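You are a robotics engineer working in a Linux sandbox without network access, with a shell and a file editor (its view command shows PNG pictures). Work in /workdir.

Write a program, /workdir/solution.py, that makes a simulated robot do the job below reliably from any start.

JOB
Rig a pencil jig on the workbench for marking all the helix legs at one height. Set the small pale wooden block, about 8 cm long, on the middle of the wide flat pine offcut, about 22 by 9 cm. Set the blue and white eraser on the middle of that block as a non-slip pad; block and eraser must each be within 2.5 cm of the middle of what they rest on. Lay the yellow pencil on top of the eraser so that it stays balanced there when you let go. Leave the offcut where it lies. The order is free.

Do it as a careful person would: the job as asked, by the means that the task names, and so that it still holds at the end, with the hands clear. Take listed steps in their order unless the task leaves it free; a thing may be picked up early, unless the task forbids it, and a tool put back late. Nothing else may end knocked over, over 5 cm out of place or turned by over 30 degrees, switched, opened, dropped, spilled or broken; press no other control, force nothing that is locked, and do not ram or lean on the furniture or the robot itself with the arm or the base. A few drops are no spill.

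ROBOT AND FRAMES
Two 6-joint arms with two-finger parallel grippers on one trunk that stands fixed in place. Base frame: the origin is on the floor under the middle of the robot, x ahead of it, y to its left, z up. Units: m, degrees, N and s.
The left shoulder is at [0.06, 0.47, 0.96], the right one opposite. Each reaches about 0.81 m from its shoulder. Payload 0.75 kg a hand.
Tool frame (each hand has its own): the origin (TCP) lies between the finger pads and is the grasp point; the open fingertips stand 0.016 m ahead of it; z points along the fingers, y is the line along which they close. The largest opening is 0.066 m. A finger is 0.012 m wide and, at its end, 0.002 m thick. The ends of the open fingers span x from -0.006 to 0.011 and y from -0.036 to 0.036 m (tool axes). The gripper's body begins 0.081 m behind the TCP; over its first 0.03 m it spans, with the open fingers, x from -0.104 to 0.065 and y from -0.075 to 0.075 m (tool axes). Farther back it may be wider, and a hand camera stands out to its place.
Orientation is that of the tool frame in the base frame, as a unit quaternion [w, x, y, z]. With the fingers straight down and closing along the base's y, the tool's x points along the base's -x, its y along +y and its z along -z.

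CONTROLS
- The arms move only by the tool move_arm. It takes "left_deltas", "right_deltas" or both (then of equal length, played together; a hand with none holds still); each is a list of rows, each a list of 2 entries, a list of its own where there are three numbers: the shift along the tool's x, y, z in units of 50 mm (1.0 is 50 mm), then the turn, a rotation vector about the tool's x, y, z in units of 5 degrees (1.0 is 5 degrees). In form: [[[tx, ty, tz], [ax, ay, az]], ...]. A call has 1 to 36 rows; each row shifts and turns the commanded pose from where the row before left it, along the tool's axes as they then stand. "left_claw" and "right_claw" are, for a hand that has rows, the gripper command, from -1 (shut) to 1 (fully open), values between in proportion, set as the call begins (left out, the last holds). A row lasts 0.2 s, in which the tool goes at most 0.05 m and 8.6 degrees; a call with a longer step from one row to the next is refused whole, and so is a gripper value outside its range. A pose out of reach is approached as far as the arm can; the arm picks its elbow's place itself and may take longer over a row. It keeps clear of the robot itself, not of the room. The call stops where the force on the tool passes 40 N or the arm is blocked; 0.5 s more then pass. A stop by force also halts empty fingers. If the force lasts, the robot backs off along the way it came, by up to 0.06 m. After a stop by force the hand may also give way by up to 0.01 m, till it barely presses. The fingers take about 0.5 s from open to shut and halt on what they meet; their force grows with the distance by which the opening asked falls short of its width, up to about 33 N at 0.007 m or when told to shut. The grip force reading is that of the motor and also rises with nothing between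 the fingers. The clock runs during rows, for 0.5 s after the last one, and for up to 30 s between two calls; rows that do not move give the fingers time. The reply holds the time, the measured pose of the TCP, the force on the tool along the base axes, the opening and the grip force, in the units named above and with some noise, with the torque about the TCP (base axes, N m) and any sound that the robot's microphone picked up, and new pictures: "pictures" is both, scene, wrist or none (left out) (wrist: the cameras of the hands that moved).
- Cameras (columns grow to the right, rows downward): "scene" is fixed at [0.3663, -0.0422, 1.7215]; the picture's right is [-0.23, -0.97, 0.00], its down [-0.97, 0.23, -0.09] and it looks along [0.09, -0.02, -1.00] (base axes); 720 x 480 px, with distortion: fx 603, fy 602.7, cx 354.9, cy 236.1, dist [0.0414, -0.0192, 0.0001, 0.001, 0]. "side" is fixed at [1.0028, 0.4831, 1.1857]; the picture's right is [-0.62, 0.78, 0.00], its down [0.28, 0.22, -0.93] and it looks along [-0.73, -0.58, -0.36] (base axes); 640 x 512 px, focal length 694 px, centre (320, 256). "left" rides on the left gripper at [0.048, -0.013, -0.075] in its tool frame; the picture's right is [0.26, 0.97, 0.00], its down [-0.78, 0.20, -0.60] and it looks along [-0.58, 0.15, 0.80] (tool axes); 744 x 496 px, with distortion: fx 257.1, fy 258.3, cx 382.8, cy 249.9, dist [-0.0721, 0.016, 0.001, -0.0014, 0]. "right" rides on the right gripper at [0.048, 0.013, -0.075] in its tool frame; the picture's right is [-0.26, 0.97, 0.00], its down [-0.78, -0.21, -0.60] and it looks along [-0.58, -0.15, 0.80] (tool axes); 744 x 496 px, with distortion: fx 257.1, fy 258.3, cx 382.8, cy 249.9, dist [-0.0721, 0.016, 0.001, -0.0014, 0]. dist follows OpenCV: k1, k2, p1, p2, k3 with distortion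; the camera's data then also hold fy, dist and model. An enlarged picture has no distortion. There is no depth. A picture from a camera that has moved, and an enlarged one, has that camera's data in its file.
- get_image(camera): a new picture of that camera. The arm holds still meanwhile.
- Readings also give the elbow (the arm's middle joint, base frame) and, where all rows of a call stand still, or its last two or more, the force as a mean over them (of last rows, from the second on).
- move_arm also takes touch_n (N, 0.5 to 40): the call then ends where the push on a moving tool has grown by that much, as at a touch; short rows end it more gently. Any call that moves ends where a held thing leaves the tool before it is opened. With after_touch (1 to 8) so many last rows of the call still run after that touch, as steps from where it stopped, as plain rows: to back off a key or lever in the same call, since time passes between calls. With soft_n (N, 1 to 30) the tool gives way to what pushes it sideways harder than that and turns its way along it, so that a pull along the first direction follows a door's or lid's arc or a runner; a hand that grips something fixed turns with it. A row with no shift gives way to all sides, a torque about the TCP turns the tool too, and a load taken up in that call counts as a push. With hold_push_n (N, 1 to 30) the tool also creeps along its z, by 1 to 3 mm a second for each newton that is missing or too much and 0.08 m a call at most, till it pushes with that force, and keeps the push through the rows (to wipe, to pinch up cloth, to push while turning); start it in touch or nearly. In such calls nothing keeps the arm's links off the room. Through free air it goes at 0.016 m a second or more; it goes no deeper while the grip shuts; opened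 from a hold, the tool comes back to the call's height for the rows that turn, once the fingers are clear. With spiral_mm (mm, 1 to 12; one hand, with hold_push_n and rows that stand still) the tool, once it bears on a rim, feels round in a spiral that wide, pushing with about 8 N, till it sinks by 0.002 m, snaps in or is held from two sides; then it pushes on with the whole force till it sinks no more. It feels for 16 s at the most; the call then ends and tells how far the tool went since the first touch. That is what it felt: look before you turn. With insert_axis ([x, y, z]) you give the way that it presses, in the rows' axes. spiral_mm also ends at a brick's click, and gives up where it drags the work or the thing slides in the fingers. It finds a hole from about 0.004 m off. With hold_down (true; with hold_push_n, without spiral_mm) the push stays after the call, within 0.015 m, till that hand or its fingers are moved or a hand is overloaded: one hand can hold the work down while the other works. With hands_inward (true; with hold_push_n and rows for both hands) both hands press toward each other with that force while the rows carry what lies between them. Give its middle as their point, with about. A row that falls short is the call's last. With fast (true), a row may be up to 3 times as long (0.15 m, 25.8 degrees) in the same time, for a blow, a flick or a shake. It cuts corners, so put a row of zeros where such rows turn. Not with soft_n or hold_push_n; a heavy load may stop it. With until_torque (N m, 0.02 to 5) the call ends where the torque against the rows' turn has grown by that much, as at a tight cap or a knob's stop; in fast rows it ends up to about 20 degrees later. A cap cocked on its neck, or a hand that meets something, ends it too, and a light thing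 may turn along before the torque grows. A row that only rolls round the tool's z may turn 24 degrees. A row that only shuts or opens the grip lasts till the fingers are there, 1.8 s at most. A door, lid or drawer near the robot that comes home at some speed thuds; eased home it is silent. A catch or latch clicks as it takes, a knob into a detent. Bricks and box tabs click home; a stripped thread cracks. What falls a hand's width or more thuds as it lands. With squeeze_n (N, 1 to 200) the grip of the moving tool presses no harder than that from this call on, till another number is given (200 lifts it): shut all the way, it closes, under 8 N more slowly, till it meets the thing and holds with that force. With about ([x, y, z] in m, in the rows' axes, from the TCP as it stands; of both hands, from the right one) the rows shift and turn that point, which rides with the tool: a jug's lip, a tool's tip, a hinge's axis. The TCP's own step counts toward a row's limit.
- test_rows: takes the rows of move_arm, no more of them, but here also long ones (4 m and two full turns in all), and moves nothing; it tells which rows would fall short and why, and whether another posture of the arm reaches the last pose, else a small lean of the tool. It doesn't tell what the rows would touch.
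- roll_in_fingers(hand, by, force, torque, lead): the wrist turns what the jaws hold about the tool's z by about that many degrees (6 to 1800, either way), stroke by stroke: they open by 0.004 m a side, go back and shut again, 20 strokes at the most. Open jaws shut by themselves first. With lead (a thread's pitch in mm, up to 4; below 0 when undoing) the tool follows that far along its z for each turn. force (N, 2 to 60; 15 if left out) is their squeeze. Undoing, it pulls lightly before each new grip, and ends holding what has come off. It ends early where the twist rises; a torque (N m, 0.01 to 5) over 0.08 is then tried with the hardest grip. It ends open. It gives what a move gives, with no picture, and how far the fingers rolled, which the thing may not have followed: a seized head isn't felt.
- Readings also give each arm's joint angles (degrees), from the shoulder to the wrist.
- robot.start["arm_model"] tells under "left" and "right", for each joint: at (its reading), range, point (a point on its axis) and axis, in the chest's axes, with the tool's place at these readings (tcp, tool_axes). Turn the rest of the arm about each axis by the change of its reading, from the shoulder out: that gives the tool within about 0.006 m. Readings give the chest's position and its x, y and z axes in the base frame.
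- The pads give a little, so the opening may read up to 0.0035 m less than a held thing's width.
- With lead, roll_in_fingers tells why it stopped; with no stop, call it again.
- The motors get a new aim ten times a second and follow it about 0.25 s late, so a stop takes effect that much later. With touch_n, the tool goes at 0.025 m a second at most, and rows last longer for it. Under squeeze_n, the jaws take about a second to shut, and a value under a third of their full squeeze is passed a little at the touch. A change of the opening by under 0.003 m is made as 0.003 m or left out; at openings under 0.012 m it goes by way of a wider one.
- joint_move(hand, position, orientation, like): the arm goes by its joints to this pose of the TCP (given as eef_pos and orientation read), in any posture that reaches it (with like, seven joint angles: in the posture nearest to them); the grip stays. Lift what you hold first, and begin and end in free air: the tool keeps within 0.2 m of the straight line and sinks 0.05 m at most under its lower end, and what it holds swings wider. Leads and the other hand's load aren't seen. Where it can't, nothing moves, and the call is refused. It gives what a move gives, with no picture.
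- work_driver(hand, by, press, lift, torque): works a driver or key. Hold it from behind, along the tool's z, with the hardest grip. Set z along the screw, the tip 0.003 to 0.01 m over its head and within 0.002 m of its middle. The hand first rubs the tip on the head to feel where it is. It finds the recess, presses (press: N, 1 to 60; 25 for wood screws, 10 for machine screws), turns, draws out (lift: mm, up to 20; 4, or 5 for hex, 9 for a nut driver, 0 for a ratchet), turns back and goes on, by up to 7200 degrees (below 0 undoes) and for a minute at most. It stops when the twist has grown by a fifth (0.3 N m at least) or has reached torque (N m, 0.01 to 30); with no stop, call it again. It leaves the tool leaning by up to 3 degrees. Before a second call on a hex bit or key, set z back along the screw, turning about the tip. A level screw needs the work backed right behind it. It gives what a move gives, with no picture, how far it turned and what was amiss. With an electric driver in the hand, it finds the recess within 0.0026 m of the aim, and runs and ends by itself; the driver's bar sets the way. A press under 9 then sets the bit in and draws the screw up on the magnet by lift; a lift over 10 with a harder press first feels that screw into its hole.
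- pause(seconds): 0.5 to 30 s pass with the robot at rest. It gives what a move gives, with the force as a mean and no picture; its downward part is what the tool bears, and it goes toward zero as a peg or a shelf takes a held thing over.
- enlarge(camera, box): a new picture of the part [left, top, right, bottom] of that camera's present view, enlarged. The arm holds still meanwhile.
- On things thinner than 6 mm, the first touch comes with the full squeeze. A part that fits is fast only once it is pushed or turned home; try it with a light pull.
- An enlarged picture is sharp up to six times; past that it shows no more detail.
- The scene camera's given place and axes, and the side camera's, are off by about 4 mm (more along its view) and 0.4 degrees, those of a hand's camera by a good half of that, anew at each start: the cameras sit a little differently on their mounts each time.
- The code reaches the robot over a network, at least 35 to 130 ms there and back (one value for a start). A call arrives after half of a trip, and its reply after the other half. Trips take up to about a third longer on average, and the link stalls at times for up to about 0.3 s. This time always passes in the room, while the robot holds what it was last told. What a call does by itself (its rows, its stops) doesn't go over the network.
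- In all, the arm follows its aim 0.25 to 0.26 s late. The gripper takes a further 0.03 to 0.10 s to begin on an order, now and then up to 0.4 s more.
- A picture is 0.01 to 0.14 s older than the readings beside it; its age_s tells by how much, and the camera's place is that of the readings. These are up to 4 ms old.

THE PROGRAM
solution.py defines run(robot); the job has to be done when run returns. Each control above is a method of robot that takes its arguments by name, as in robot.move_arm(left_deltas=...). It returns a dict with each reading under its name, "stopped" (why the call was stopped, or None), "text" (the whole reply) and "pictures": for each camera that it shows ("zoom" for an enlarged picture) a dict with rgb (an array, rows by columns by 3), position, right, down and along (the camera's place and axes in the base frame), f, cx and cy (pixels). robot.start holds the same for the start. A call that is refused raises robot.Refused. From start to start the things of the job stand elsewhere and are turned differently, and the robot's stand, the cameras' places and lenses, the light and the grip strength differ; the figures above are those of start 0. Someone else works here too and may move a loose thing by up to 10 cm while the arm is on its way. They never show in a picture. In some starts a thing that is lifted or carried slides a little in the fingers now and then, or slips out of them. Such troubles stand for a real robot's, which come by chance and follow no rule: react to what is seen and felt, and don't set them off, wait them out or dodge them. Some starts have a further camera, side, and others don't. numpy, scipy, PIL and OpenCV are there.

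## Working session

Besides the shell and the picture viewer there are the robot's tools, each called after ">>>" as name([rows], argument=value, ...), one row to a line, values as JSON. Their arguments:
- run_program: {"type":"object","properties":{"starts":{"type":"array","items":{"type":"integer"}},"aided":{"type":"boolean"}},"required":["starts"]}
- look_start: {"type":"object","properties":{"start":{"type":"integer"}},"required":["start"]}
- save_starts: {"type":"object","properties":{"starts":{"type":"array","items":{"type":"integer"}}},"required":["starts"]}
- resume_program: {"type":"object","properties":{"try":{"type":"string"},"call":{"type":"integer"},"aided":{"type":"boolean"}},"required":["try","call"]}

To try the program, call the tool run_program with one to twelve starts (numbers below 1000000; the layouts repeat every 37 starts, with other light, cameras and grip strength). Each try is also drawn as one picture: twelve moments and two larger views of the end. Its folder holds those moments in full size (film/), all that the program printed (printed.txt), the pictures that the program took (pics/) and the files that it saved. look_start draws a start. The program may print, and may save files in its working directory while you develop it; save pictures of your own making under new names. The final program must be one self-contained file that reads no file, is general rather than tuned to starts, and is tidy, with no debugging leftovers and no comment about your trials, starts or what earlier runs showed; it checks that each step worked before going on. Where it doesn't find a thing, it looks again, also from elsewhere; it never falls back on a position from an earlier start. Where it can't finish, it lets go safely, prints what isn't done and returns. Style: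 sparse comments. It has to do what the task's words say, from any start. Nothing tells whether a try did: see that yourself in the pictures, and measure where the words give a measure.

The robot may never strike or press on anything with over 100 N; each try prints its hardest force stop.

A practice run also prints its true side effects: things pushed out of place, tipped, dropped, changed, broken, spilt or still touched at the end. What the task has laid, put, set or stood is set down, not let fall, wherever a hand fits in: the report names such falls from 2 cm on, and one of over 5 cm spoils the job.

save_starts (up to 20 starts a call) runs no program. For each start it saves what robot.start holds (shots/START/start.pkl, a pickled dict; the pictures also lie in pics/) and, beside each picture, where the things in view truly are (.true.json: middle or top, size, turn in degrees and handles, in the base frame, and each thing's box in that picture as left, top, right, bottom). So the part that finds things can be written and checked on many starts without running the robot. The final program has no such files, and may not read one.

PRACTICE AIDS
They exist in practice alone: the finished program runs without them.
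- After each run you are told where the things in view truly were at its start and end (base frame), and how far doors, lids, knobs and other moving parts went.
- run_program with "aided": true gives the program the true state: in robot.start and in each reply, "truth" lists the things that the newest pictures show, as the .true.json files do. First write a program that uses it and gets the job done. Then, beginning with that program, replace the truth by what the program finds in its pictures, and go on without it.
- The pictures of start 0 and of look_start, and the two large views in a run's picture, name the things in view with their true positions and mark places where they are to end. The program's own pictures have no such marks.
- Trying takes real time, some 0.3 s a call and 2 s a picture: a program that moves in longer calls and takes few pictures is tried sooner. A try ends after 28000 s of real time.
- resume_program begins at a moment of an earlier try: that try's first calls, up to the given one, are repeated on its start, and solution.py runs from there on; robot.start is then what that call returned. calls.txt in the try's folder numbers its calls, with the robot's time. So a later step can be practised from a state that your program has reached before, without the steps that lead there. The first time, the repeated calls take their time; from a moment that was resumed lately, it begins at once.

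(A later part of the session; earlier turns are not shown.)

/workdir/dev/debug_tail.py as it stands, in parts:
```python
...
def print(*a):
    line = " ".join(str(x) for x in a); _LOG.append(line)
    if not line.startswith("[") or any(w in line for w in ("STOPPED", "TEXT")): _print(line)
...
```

```bash
cd /workdir && cat > dev/measure023.py <<'E'
import numpy as np
R={147:((.536,.168),(.538,.17),(.54,.165),(.543,.164),-165),
148:((.519,.037),(.52,.04),(.519,.038),(.512,.035),22),
149:((.59,-.041),(.586,-.05),(.581,-.042),(.581,-.039),38),
150:((.529,.106),(.522,.103),(.538,.104),(.536,.104),-177),
151:((.497,.032),(.492,.03),(.498,.032),(.501,.034),76),
152:((.532,.14),(.527,.151),(.538,.134),(.537,.133),-20),
153:((.556,.184),(.554,.188),(.558,.179),(.558,.179),141),
154:((.522,.21),(.518,.217),(.522,.205),(.523,.202),158),
155:((.521,.153),(.519,.155),(.521,.151),(.512,.147),-173),
156:((.555,.034),(.549,.029),(.558,.037),(.551,.035),24),
157:((.551,.166),(.547,.169),(.551,.163),(.543,.159),177),
158:((.533,.111),(.531,.112),(.535,.11),(.536,.111),-26)}
for s,(b,o,e,p,y) in R.items():
    b,o,e,p=map(np.array,(b,o,e,p)); y=np.radians(y); u=np.array([np.cos(y),np.sin(y)]); v=np.array([-u[1],u[0]])
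    print(s,"block-offcut %.0f mm"%(1e3*np.linalg.norm(b-o)),"eraser-block %.0f"%(1e3*np.linalg.norm(e-b)),"pencil along %.0f across %.0f"%(1e3*(p-e)@u,1e3*(p-e)@v))
E
python dev/measure023.py; ls runs/023_start149/pics | head -60
```

```text
147 block-offcut 3 mm eraser-block 5 pencil along -3 across 2
148 block-offcut 3 mm eraser-block 1 pencil along -8 across -0
149 block-offcut 10 mm eraser-block 9 pencil along 2 across 2
150 block-offcut 8 mm eraser-block 9 pencil along 2 across -0
151 block-offcut 5 mm eraser-block 1 pencil along 3 across -2
152 block-offcut 12 mm eraser-block 8 pencil along -1 across -1
153 block-offcut 4 mm eraser-block 5 pencil along 0 across 0
154 block-offcut 8 mm eraser-block 5 pencil along -2 across 2
155 block-offcut 3 mm eraser-block 2 pencil along 9 across 3
156 block-offcut 8 mm eraser-block 4 pencil along -7 across 1
157 block-offcut 5 mm eraser-block 3 pencil along 8 across 4
158 block-offcut 2 mm eraser-block 2 pencil along 0 across 1
000_left.json
000_left.png
000_right.json
000_right.png
000_scene.json
000_scene.png
000_side.json
000_side.png
004_scene.json
004_scene.png
008_right.json
008_right.png
010_right.json
010_right.png
012_right.json
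012_right.png
015_right.json
015_right.png
025_right.json
025_right.png
028_right.json
028_right.png
057_scene.json
057_scene.png
058_zoom.json
058_zoom.png
062_right.json
062_right.png
065_right.json
065_right.png
067_right.json
067_right.png
071_scene.json
071_scene.png
072_zoom.json
072_zoom.png
076_right.json
076_right.png
078_right.json
078_right.png
081_right.json
081_right.png
083_right.json
083_right.png
110_right.json
110_right.png
112_right.json
112_right.png
130_scene.json
130_scene.png
131_zoom.json
131_zoom.png
135_left.json
135_left.png
137_left.json
137_left.png
139_left.json
139_left.png
141_left.json
141_left.png
```

View /workdir/runs/023_start152/film.png

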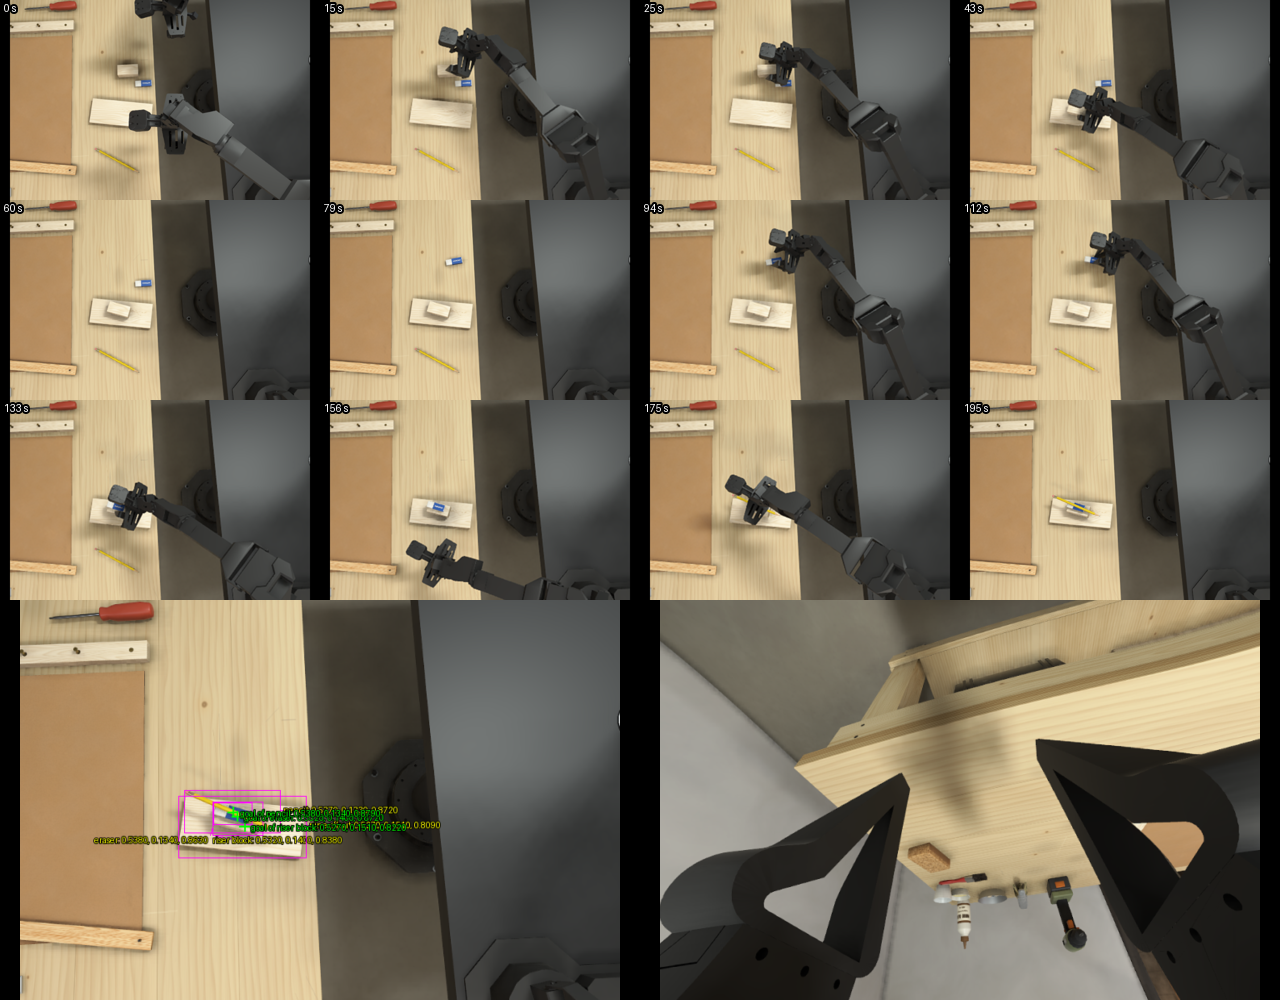

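```bash
cd /workdir && cat > dev/sheet023.py <<'E'
import glob
from PIL import Image, ImageDraw
rows=[]
for s in (149,154,155):
    fs=sorted(glob.glob(f"runs/023_start{s}/pics/*_scene.png"))[1:]
    print(s,[f[-13:-10] for f in fs])
    rows.append([(f,s) for f in fs[:4]])
W,H=480,320
im=Image.new("RGB",(W*4,H*3))
for r,row in enumerate(rows):
    for c,(f,s) in enumerate(row):
        t=Image.open(f).convert("RGB").resize((W,H)); ImageDraw.Draw(t).text((4,4),f"{s} {f[-13:-10]}",fill=(255,0,0)); im.paste(t,(c*W,r*H))
im.save("dev/sheet023.png")
im=Image.new("RGB",(400*4,400*3))
for i,s in enumerate(range(147,159)):
    f=sorted(glob.glob(f"runs/023_start{s}/pics/*_zoom.png"))[-1]
    t=Image.open(f).convert("RGB"); t.thumbnail((400,400)); ImageDraw.Draw(t).text((4,4),f"{s} {f[-12:-9]}",fill=(255,0,0)); im.paste(t,((i%4)*400,(i//4)*400))
im.save("dev/ends023.png")
E
python dev/sheet023.py
```

```text
149 ['004', '057', '071', '130', '183', '235']
154 ['004', '062', '073', '130', '190', '239']
155 ['004', '055', '120', '131', '190', '248']
```

View /workdir/dev/sheet023.png

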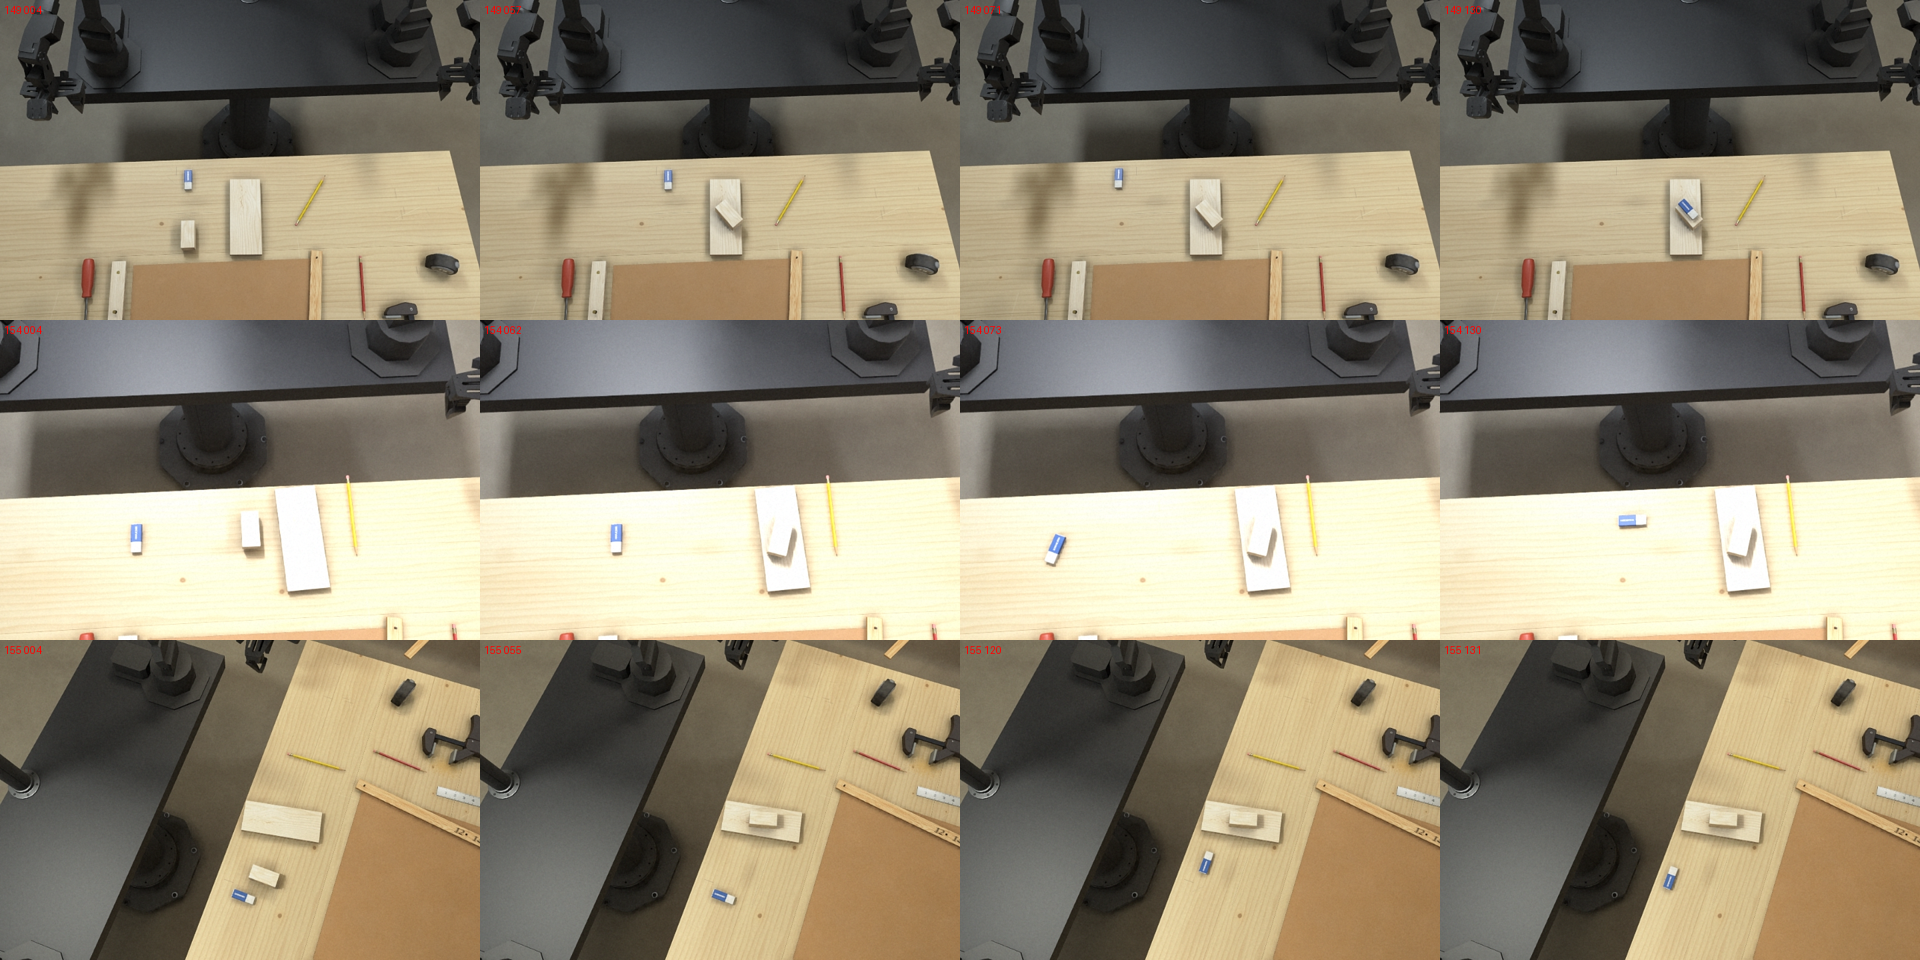

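View /workdir/dev/ends023.png

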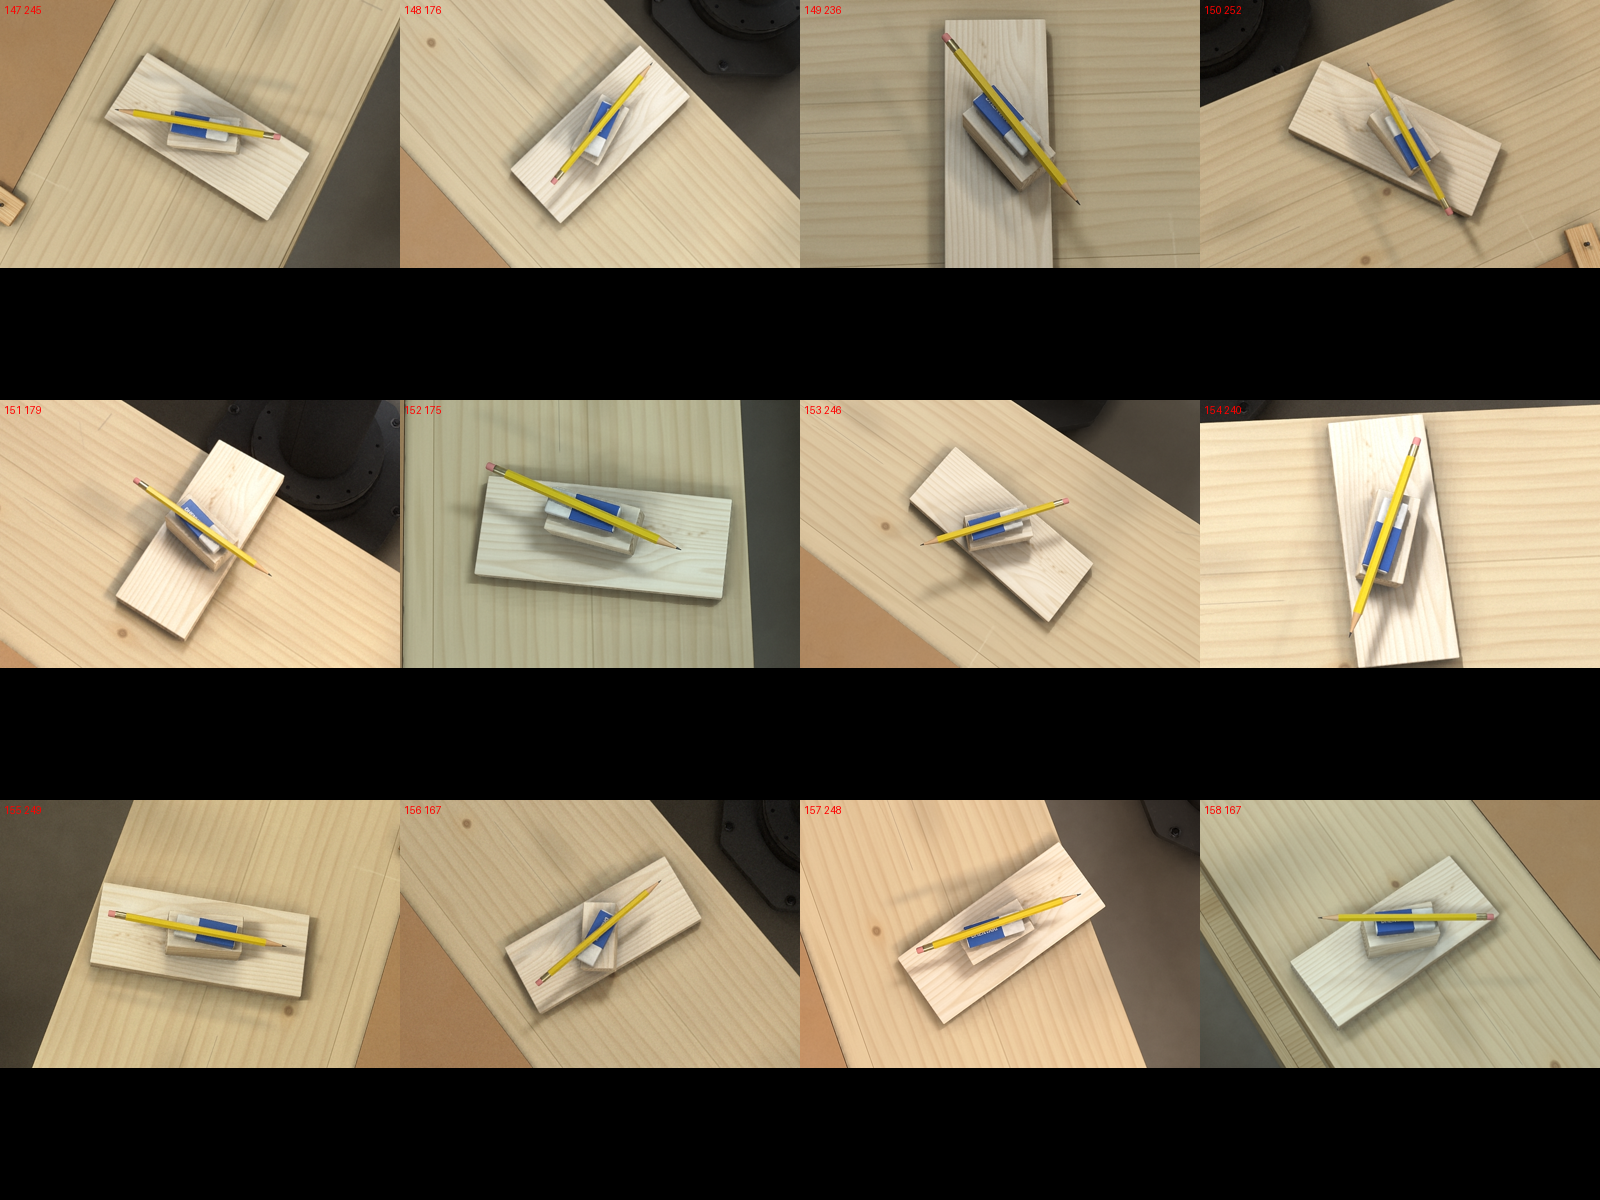

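>>> run_program(starts=[159,160,161,162,163,164,165,166,167,168,169,170], aided=false)

```text
start 159: the program ran to its end; ended at 274 s after 217 calls; force stops 0; side effects: none; picture: runs/024_start159/film.png
truly, at the start (base frame, m): riser block middle [0.648, -0.137, 0.819], turned 0.0 degrees; pine offcut middle [0.581, 0.023, 0.809], turned 86.0 degrees; eraser middle [0.425, -0.168, 0.806], turned 0.0 degrees; pencil middle [0.444, 0.206, 0.803], turned -73.0 degrees
truly, at the end (base frame, m): riser block middle [0.582, 0.026, 0.838], turned 44.0 degrees; pine offcut middle [0.581, 0.023, 0.809], turned 86.0 degrees; eraser middle [0.584, 0.026, 0.863], turned 143.0 degrees; pencil middle [0.585, 0.024, 0.872], turned -37.0 degrees; tape measure middle [0.74, 0.57, 0.833], turned 70.0 degrees
truly, parts that move: first batten screw turns from 0 (shut) to 1800 (open) degrees: -0 at the start, -0 to -0 on the way, -0 at the end; second screw shank slides from 0 (shut) to 14 (open) mm: 11.2 at the start, 11.2 to 11.2 on the way, 11.2 at the end
The jig is rigged.

start 160: the program ran to its end; ended at 281 s after 218 calls; force stops 0; side effects: none; picture: runs/024_start160/film.png
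truly, at the start (base frame, m): riser block middle [0.435, 0.043, 0.819], turned 0.0 degrees; pine offcut middle [0.471, 0.247, 0.809], turned -122.0 degrees; eraser middle [0.457, -0.132, 0.806], turned 0.0 degrees; pencil middle [0.611, 0.315, 0.803], turned -92.0 degrees
truly, at the end (base frame, m): riser block middle [0.469, 0.25, 0.838], turned 47.0 degrees; pine offcut middle [0.471, 0.247, 0.809], turned -122.0 degrees; eraser middle [0.469, 0.253, 0.863], turned -134.0 degrees; pencil middle [0.463, 0.255, 0.872], turned 47.0 degrees
Trouble: the eraser isn't where it should be.
The jig is rigged.

start 161: the program ran to its end; ended at 176 s after 130 calls; force stops 0; side effects: none; picture: runs/024_start161/film.png
truly, at the start (base frame, m): riser block middle [0.614, -0.075, 0.819], turned 0.0 degrees; pine offcut middle [0.538, 0.072, 0.809], turned 130.0 degrees; eraser middle [0.625, -0.124, 0.806], turned 0.0 degrees; pencil middle [0.598, 0.314, 0.803], turned 5.0 degrees
truly, at the end (base frame, m): riser block middle [0.541, 0.076, 0.838], turned 36.0 degrees; pine offcut middle [0.538, 0.072, 0.809], turned 130.0 degrees; eraser middle [0.54, 0.073, 0.863], turned 38.0 degrees; pencil middle [0.546, 0.076, 0.872], turned 20.0 degrees
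truly, parts that move: first batten screw turns from 0 (shut) to 1800 (open) degrees: -0 at the start, -0 to -0 on the way, -0 at the end; second batten screw turns from 0 (shut) to 1800 (open) degrees: 1440 at the start, 1440 to 1440 on the way, 1440 at the end; second screw shank slides from 0 (shut) to 14 (open) mm: 11.2 at the start, 11.2 to 11.2 on the way, 11.2 at the end; third screw shank slides from 0 (shut) to 14 (open) mm: 11.2 at the start, 11.2 to 11.2 on the way, 11.2 at the end
The jig is rigged.

start 162: the program ran to its end; ended at 403 s after 312 calls; force stops 0; side effects: none; picture: runs/024_start162/film.png
truly, at the start (base frame, m): riser block middle [0.467, -0.099, 0.819], turned 0.0 degrees; pine offcut middle [0.578, 0.018, 0.809], turned 164.0 degrees; eraser middle [0.644, -0.113, 0.806], turned 0.0 degrees; pencil middle [0.478, 0.224, 0.803], turned 2.0 degrees
truly, at the end (base frame, m): riser block middle [0.585, 0.019, 0.838], turned 143.0 degrees; pine offcut middle [0.578, 0.018, 0.809], turned 164.0 degrees; eraser middle [0.589, 0.02, 0.863], turned 142.0 degrees; pencil middle [0.593, 0.02, 0.872], turned -38.0 degrees
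truly, parts that move: first batten screw turns from 0 (shut) to 1800 (open) degrees: -0 at the start, -0 to -0 on the way, -0 at the end; second batten screw turns from 0 (shut) to 1800 (open) degrees: 1440 at the start, 1440 to 1440 on the way, 1440 at the end; second screw shank slides from 0 (shut) to 14 (open) mm: 11.2 at the start, 11.2 to 11.2 on the way, 11.2 at the end
Trouble: the eraser isn't where it should be.
The jig is rigged.

start 163: the program ran to its end; ended at 247 s after 204 calls; force stops 0; side effects: none; picture: runs/024_start163/film.png
truly, at the start (base frame, m): riser block middle [0.612, -0.051, 0.819], turned 0.0 degrees; pine offcut middle [0.535, 0.136, 0.809], turned 4.0 degrees; eraser middle [0.501, 0.054, 0.806], turned 0.0 degrees; pencil middle [0.507, 0.308, 0.803], turned 163.0 degrees; sanding block middle [0.74, -0.72, 0.815], turned 10.0 degrees
truly, at the end (base frame, m): riser block middle [0.541, 0.139, 0.838], turned 156.0 degrees; pine offcut middle [0.535, 0.136, 0.809], turned 4.0 degrees; eraser middle [0.543, 0.14, 0.863], turned -34.0 degrees; pencil middle [0.545, 0.141, 0.872], turned 139.0 degrees
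truly, parts that move: first batten screw turns from 0 (shut) to 1800 (open) degrees: -0 at the start, -0 to -0 on the way, -0 at the end
The jig is rigged.

start 164: the program ran to its end; ended at 255 s after 195 calls; force stops 0; side effects: none; picture: runs/024_start164/film.png
truly, at the start (base frame, m): riser block middle [0.667, -0.186, 0.819], turned 0.0 degrees; pine offcut middle [0.493, -0.082, 0.809], turned 25.0 degrees; eraser middle [0.423, -0.267, 0.806], turned 0.0 degrees; pencil middle [0.479, 0.061, 0.803], turned -7.0 degrees
truly, at the end (base frame, m): riser block middle [0.495, -0.079, 0.838], turned 20.0 degrees; pine offcut middle [0.493, -0.082, 0.809], turned 25.0 degrees; eraser middle [0.495, -0.078, 0.863], turned 23.0 degrees; pencil middle [0.493, -0.078, 0.872], turned -159.0 degrees
truly, parts that move: first batten screw turns from 0 (shut) to 1800 (open) degrees: -0 at the start, -0 to -0 on the way, -0 at the end
The jig is rigged.

start 165: the program ran to its end; ended at 429 s after 366 calls; force stops 0; side effects: none; picture: runs/024_start165/film.png
truly, at the start (base frame, m): riser block middle [0.517, 0.017, 0.819], turned 0.0 degrees; pine offcut middle [0.606, 0.135, 0.809], turned -164.0 degrees; eraser middle [0.619, -0.141, 0.806], turned 0.0 degrees; pencil middle [0.593, 0.338, 0.803], turned 142.0 degrees
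truly, at the end (base frame, m): riser block middle [0.606, 0.132, 0.838], turned -23.0 degrees; pine offcut middle [0.606, 0.135, 0.809], turned -164.0 degrees; eraser middle [0.606, 0.129, 0.863], turned 153.0 degrees; pencil middle [0.606, 0.129, 0.872], turned 153.0 degrees
Trouble: the eraser doesn't come to rest where it should.
Trouble: the eraser doesn't come to rest where it should.
The jig is rigged.

start 166: the program ran to its end; ended at 243 s after 194 calls; force stops 0; side effects: none; picture: runs/024_start166/film.png
truly, at the start (base frame, m): riser block middle [0.641, -0.178, 0.819], turned 0.0 degrees; pine offcut middle [0.555, -0.047, 0.809], turned 170.0 degrees; eraser middle [0.637, -0.232, 0.806], turned 0.0 degrees; pencil middle [0.504, 0.155, 0.803], turned 167.0 degrees
truly, at the end (base frame, m): riser block middle [0.562, -0.046, 0.838], turned 37.0 degrees; pine offcut middle [0.555, -0.047, 0.809], turned 170.0 degrees; eraser middle [0.564, -0.049, 0.863], turned 36.0 degrees; pencil middle [0.567, -0.051, 0.872], turned 35.0 degrees
truly, parts that move: first batten screw turns from 0 (shut) to 1800 (open) degrees: -0 at the start, -0 to -0 on the way, -0 at the end; second batten screw turns from 0 (shut) to 1800 (open) degrees: 1440 at the start, 1440 to 1440 on the way, 1440 at the end
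The jig is rigged.

start 167: the program ran to its end; ended at 277 s after 214 calls; force stops 0; side effects: none; picture: runs/024_start167/film.png
truly, at the start (base frame, m): riser block middle [0.651, -0.167, 0.819], turned 0.0 degrees; pine offcut middle [0.533, -0.048, 0.809], turned 8.0 degrees; eraser middle [0.581, -0.313, 0.806], turned 0.0 degrees; pencil middle [0.494, 0.115, 0.803], turned -95.0 degrees
truly, at the end (base frame, m): riser block middle [0.533, -0.042, 0.838], turned 37.0 degrees; pine offcut middle [0.533, -0.048, 0.809], turned 8.0 degrees; eraser middle [0.528, -0.04, 0.863], turned 40.0 degrees; pencil middle [0.526, -0.038, 0.872], turned -141.0 degrees
truly, parts that move: first batten screw turns from 0 (shut) to 1800 (open) degrees: -0 at the start, -0 to -0 on the way, -0 at the end; second batten screw turns from 0 (shut) to 1800 (open) degrees: 1440 at the start, 1440 to 1440 on the way, 1440 at the end; second screw shank slides from 0 (shut) to 14 (open) mm: 11.2 at the start, 11.2 to 11.2 on the way, 11.2 at the end
Trouble: the eraser isn't where it should be.
The jig is rigged.

start 168: the program ran to its end; ended at 263 s after 214 calls; force stops 0; side effects: none; picture: runs/024_start168/film.png
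truly, at the start (base frame, m): riser block middle [0.451, -0.034, 0.819], turned 0.0 degrees; pine offcut middle [0.579, 0.137, 0.809], turned 6.0 degrees; eraser middle [0.571, -0.14, 0.806], turned 0.0 degrees; pencil middle [0.534, 0.285, 0.803], turned -39.0 degrees
truly, at the end (base frame, m): riser block middle [0.58, 0.135, 0.838], turned -29.0 degrees; pine offcut middle [0.579, 0.137, 0.809], turned 6.0 degrees; eraser middle [0.582, 0.131, 0.863], turned 149.0 degrees; pencil middle [0.581, 0.129, 0.872], turned -29.0 degrees
truly, parts that move: first batten screw turns from 0 (shut) to 1800 (open) degrees: -0 at the start, -0 to -0 on the way, -0 at the end
The jig is rigged.

start 169: the program ran to its end; ended at 228 s after 178 calls; force stops 0; side effects: none; picture: runs/024_start169/film.png
truly, at the start (base frame, m): riser block middle [0.521, -0.187, 0.819], turned 0.0 degrees; pine offcut middle [0.549, 0.02, 0.809], turned -22.0 degrees; eraser middle [0.683, -0.166, 0.806], turned 0.0 degrees; pencil middle [0.668, 0.219, 0.803], turned 95.0 degrees
truly, at the end (base frame, m): riser block middle [0.55, 0.018, 0.838], turned 44.0 degrees; pine offcut middle [0.549, 0.02, 0.809], turned -22.0 degrees; eraser middle [0.554, 0.015, 0.863], turned 43.0 degrees; pencil middle [0.553, 0.014, 0.872], turned -179.0 degrees
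truly, parts that move: first batten screw turns from 0 (shut) to 1800 (open) degrees: -0 at the start, -0 to -0 on the way, -0 at the end; second screw shank slides from 0 (shut) to 14 (open) mm: 11.2 at the start, 11.2 to 11.2 on the way, 11.2 at the end; spare bar clamp sliding jaw slides from 0 (shut) to 178 (open) mm: 55 at the start, 55 to 55 on the way, 55 at the end; spare bar clamp trigger turns from 0 (shut) to 22 (open) degrees: -0 at the start, -0 to -0 on the way, -0 at the end; spare bar clamp release tab turns from 0 (shut) to 18 (open) degrees: -0 at the start, -0 to -0 on the way, -0 at the end
Trouble: the eraser isn't in the fingers.
The jig is rigged.

start 170: the program ran to its end; ended at 338 s after 253 calls; force stops 0; side effects: none; picture: runs/024_start170/film.png
truly, at the start (base frame, m): riser block middle [0.611, -0.058, 0.819], turned 0.0 degrees; pine offcut middle [0.613, 0.05, 0.809], turned 16.0 degrees; eraser middle [0.6, -0.239, 0.806], turned 0.0 degrees; pencil middle [0.604, 0.203, 0.803], turned 14.0 degrees
truly, at the end (base frame, m): riser block middle [0.616, 0.046, 0.838], turned 142.0 degrees; pine offcut middle [0.613, 0.05, 0.809], turned 16.0 degrees; eraser middle [0.619, 0.042, 0.863], turned 142.0 degrees; pencil middle [0.622, 0.039, 0.872], turned -38.0 degrees
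Trouble: the eraser isn't where it should be.
The jig is rigged.
```

View /workdir/runs/024_start165/film.png

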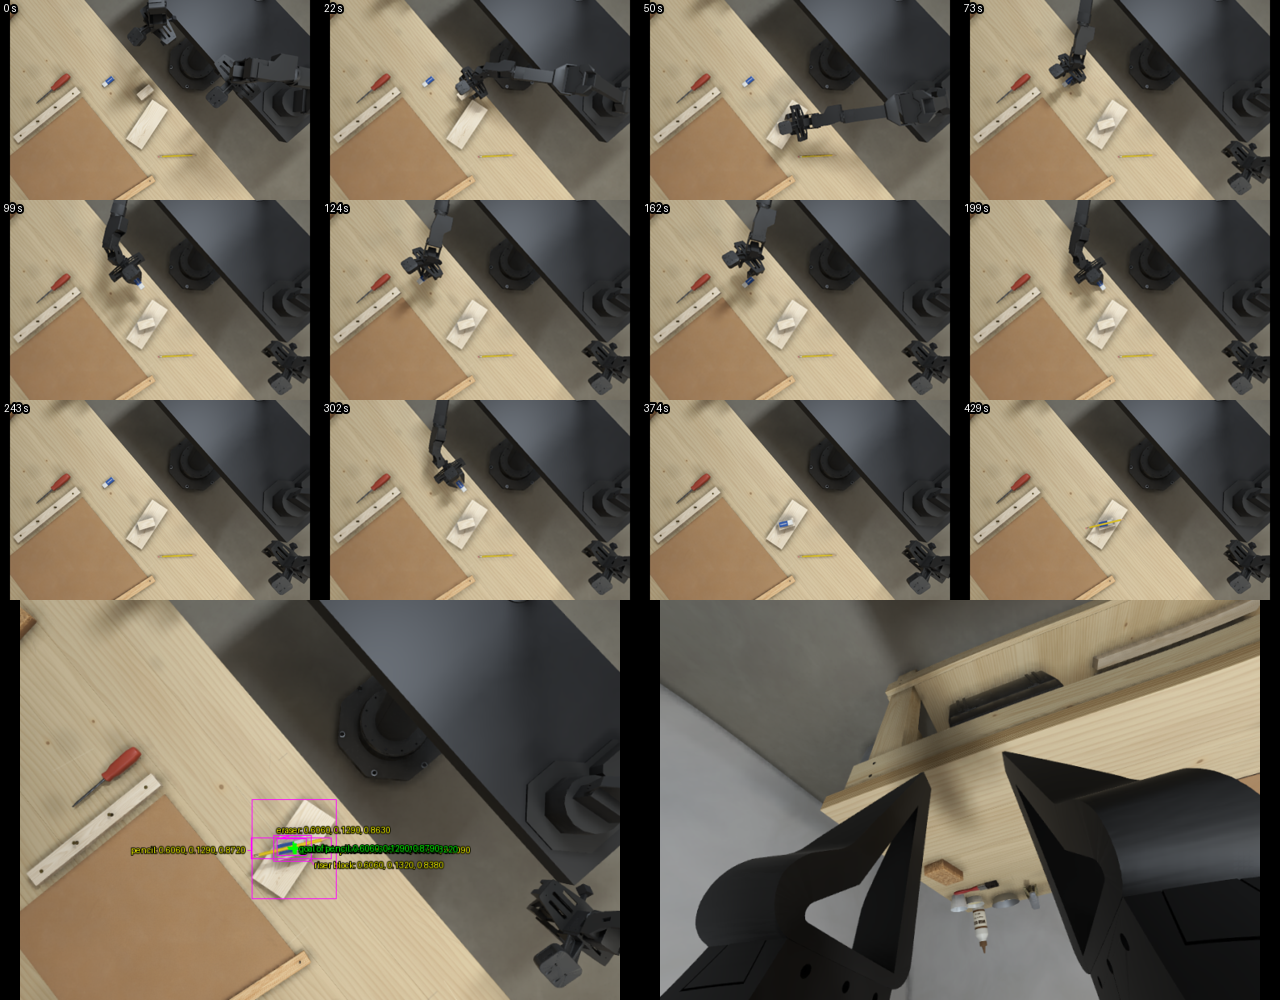

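```bash
cd /workdir && ls runs/024_start165/pics/*.png | xargs -n1 basename | tr '\n' ' '; echo; sed -n 100,330p runs/024_start165/calls.txt | cut -c1-200
```

```text
000_left.png 000_right.png 000_scene.png 000_side.png 004_scene.png 008_left.png 010_left.png 012_left.png 015_left.png 023_left.png 026_left.png 054_scene.png 055_zoom.png 059_right.png 061_right.png 063_right.png 066_right.png 094_right.png 096_right.png 152_scene.png 153_zoom.png 156_right.png 159_right.png 161_right.png 163_right.png 184_right.png 186_right.png 238_scene.png 239_zoom.png 242_right.png 244_right.png 246_right.png 249_right.png 273_right.png 276_right.png 299_scene.png 300_zoom.png 303_left.png 305_left.png 307_left.png 309_left.png 332_left.png 334_left.png 357_scene.png 358_zoom.png 361_left.png 363_left.png 365_left.png 367_left.png 382_left.png 384_left.png 385_zoom.png 404_scene.png 405_zoom.png 
100 119.2 s move_arm
101 124.0 s move_arm
102 126.3 s move_arm
103 127.1 s move_arm
104 127.9 s move_arm
105 128.6 s move_arm
106 129.4 s move_arm
107 130.1 s move_arm
108 130.9 s move_arm
109 131.6 s move_arm
110 132.4 s move_arm
111 133.2 s move_arm
112 133.9 s move_arm
113 134.7 s move_arm
114 135.4 s move_arm
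115 136.2 s move_arm
116 136.9 s move_arm
117 137.7 s move_arm
118 138.5 s move_arm
119 139.2 s move_arm
120 140.1 s move_arm
121 140.8 s move_arm
122 141.6 s move_arm
123 142.3 s move_arm
124 143.2 s move_arm
125 143.9 s move_arm
126 145.7 s move_arm
127 147.7 s move_arm
128 149.6 s move_arm
129 153.4 s move_arm
130 153.4 s get_image
131 155.2 s enlarge
132 157.7 s move_arm
133 161.5 s move_arm
134 161.5 s get_image
135 164.2 s move_arm
136 164.3 s get_image
137 166.2 s move_arm
138 166.2 s get_image
139 168.0 s move_arm
140 168.0 s get_image
141 169.3 s move_arm
142 170.0 s move_arm
143 170.8 s move_arm
144 171.5 s move_arm
145 172.3 s move_arm
146 173.1 s move_arm
147 173.8 s move_arm
148 174.6 s move_arm
149 175.3 s move_arm
150 176.1 s move_arm
151 176.8 s move_arm
152 177.6 s move_arm
153 178.5 s move_arm
154 179.2 s move_arm
155 181.8 s move_arm
156 184.2 s move_arm
157 189.0 s move_arm
158 189.1 s get_image
159 192.4 s move_arm
160 192.4 s get_image
161 194.0 s move_arm
162 194.7 s move_arm
163 195.5 s move_arm
164 196.2 s move_arm
165 197.0 s move_arm
166 197.9 s move_arm
167 198.6 s move_arm
168 199.4 s move_arm
169 200.1 s move_arm
170 200.9 s move_arm
171 201.7 s move_arm
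172 202.4 s move_arm
173 203.2 s move_arm
174 203.9 s move_arm
175 204.7 s move_arm
176 205.4 s move_arm
177 206.2 s move_arm
178 207.0 s move_arm
179 209.5 s move_arm
180 214.3 s move_arm
181 216.4 s move_arm
182 217.2 s move_arm
183 218.0 s move_arm
184 218.7 s move_arm
185 219.5 s move_arm
186 220.2 s move_arm
187 221.0 s move_arm
188 221.8 s move_arm
189 222.5 s move_arm
190 223.3 s move_arm
191 224.0 s move_arm
192 224.8 s move_arm
193 225.5 s move_arm
194 226.3 s move_arm
195 227.1 s move_arm
196 227.8 s move_arm
197 228.6 s move_arm
198 229.3 s move_arm
199 230.1 s move_arm
200 230.8 s move_arm
201 231.6 s move_arm
202 232.4 s move_arm
203 233.1 s move_arm
204 234.9 s move_arm
205 236.8 s move_arm
206 239.0 s move_arm
207 243.0 s move_arm
208 243.0 s get_image
209 244.4 s enlarge
210 247.1 s move_arm
211 251.0 s move_arm
212 251.1 s get_image
213 253.6 s move_arm
214 253.6 s get_image
215 255.3 s move_arm
216 255.4 s get_image
217 257.4 s move_arm
218 257.4 s get_image
219 258.6 s move_arm
220 259.4 s move_arm
221 260.1 s move_arm
222 260.9 s move_arm
223 261.6 s move_arm
224 262.6 s move_arm
225 263.3 s move_arm
226 264.1 s move_arm
227 264.9 s move_arm
228 265.6 s move_arm
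229 266.4 s move_arm
230 267.1 s move_arm
231 267.9 s move_arm
232 268.6 s move_arm
233 269.5 s move_arm
234 270.4 s move_arm
235 271.1 s move_arm
236 271.9 s move_arm
237 272.6 s move_arm
238 275.2 s move_arm
239 277.6 s move_arm
240 282.9 s move_arm
241 283.0 s get_image
242 286.4 s move_arm
243 286.5 s get_image
244 288.3 s move_arm
245 289.1 s move_arm
246 289.9 s move_arm
247 290.6 s move_arm
248 291.4 s move_arm
249 292.1 s move_arm
250 293.0 s move_arm
251 293.7 s move_arm
252 294.5 s move_arm
253 295.2 s move_arm
254 296.0 s move_arm
255 296.8 s move_arm
256 297.5 s move_arm
257 298.3 s move_arm
258 299.1 s move_arm
259 299.9 s move_arm
260 300.6 s move_arm
261 302.4 s move_arm
262 304.4 s move_arm
263 306.5 s move_arm
264 312.3 s move_arm
265 312.4 s get_image
266 313.8 s enlarge
267 316.3 s move_arm
268 321.5 s move_arm
269 321.5 s get_image
270 323.9 s move_arm
271 324.0 s get_image
272 325.8 s move_arm
273 325.8 s get_image
274 327.6 s move_arm
275 327.7 s get_image
276 328.8 s move_arm
277 329.6 s move_arm
278 330.4 s move_arm
279 331.1 s move_arm
280 331.9 s move_arm
281 332.6 s move_arm
282 333.4 s move_arm
283 334.1 s move_arm
284 334.9 s move_arm
285 335.7 s move_arm
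286 336.4 s move_arm
287 337.2 s move_arm
288 337.9 s move_arm
289 338.7 s move_arm
290 339.5 s move_arm
291 340.2 s move_arm
292 341.0 s move_arm
293 343.5 s move_arm
294 346.1 s move_arm
295 349.2 s move_arm
296 349.3 s get_image
297 351.2 s move_arm
298 351.2 s get_image
299 353.3 s move_arm
300 354.0 s move_arm
301 354.8 s move_arm
302 355.5 s move_arm
303 356.3 s move_arm
304 357.1 s move_arm
305 357.8 s move_arm
306 358.6 s move_arm
307 359.3 s move_arm
308 360.1 s move_arm
309 360.8 s move_arm
310 361.6 s move_arm
311 362.3 s move_arm
312 363.1 s move_arm
313 363.9 s move_arm
314 364.6 s move_arm
315 365.4 s move_arm
316 367.1 s move_arm
317 369.1 s move_arm
318 370.2 s move_arm
319 373.6 s move_arm
320 373.7 s get_image
321 375.5 s enlarge
322 378.8 s move_arm
323 382.0 s move_arm
324 382.0 s get_image
325 384.8 s move_arm
326 384.9 s get_image
327 386.9 s move_arm
328 387.0 s get_image
329 388.9 s move_arm
330 389.0 s get_image
```

```bash
cd /workdir && python dev/build.py debug && sed -n 1,200p dev/build.py | head -150
```

```text
1393 lines
import glob,sys,re
src=''.join(open(f).read() for f in sorted(glob.glob('/workdir/src/*.py')))
if sys.argv[1]=='final': src=re.sub(r'(?m)^ +log(_\w+)?\(.*\n','',src)
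else: src+=open('/workdir/dev/debug_tail.py').read()
if sys.argv[1]=='trouble': src+=''.join(open('/workdir/dev/'+f+'.py').read() for f in ('layouts','scenarios','trouble_tail'))
compile(src,'solution.py','exec')
open('/workdir/solution.py','w').write(src);print(len(src.split('\n')),'lines')
```

>>> run_program(starts=[165,162,170], aided=true)

```text
start 165: the program ran to its end; ended at 414 s after 353 calls; force stops 0; side effects: none; picture: runs/025_start165/film.png
truly, at the start (base frame, m): riser block middle [0.517, 0.017, 0.819], turned 0.0 degrees; pine offcut middle [0.606, 0.135, 0.809], turned -164.0 degrees; eraser middle [0.619, -0.141, 0.806], turned 0.0 degrees; pencil middle [0.593, 0.338, 0.803], turned 142.0 degrees
truly, at the end (base frame, m): riser block middle [0.611, 0.133, 0.838], turned -23.0 degrees; pine offcut middle [0.606, 0.135, 0.809], turned -164.0 degrees; eraser middle [0.614, 0.127, 0.863], turned 149.0 degrees; pencil middle [0.608, 0.128, 0.872], turned 152.0 degrees
truly, parts that move: first batten screw turns from 0 (shut) to 1800 (open) degrees: -0 at the start, -0 to -0 on the way, -0 at the end
Trouble: the eraser doesn't come to rest where it should.
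Trouble: the eraser doesn't come to rest where it should.
The jig is rigged.

start 162: the program ran to its end; ended at 320 s after 255 calls; force stops 0; side effects: none; picture: runs/025_start162/film.png
truly, at the start (base frame, m): riser block middle [0.467, -0.099, 0.819], turned 0.0 degrees; pine offcut middle [0.578, 0.018, 0.809], turned 164.0 degrees; eraser middle [0.644, -0.113, 0.806], turned 0.0 degrees; pencil middle [0.478, 0.224, 0.803], turned 2.0 degrees
truly, at the end (base frame, m): riser block middle [0.587, 0.015, 0.838], turned 142.0 degrees; pine offcut middle [0.578, 0.018, 0.809], turned 164.0 degrees; eraser middle [0.591, 0.013, 0.863], turned 143.0 degrees; pencil middle [0.591, 0.013, 0.872], turned -37.0 degrees
truly, parts that move: first batten screw turns from 0 (shut) to 1800 (open) degrees: -0 at the start, -0 to -0 on the way, -0 at the end; second batten screw turns from 0 (shut) to 1800 (open) degrees: 1440 at the start, 1440 to 1440 on the way, 1440 at the end; second screw shank slides from 0 (shut) to 14 (open) mm: 11.2 at the start, 11.2 to 11.2 on the way, 11.2 at the end
The jig is rigged.

start 170: the program ran to its end; ended at 320 s after 243 calls; force stops 0; side effects: none; picture: runs/025_start170/film.png
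truly, at the start (base frame, m): riser block middle [0.611, -0.058, 0.819], turned 0.0 degrees; pine offcut middle [0.613, 0.05, 0.809], turned 16.0 degrees; eraser middle [0.6, -0.239, 0.806], turned 0.0 degrees; pencil middle [0.604, 0.203, 0.803], turned 14.0 degrees
truly, at the end (base frame, m): riser block middle [0.614, 0.051, 0.838], turned 156.0 degrees; pine offcut middle [0.613, 0.05, 0.809], turned 16.0 degrees; eraser middle [0.619, 0.048, 0.863], turned 142.0 degrees; pencil middle [0.621, 0.045, 0.872], turned -38.0 degrees
The jig is rigged.
```

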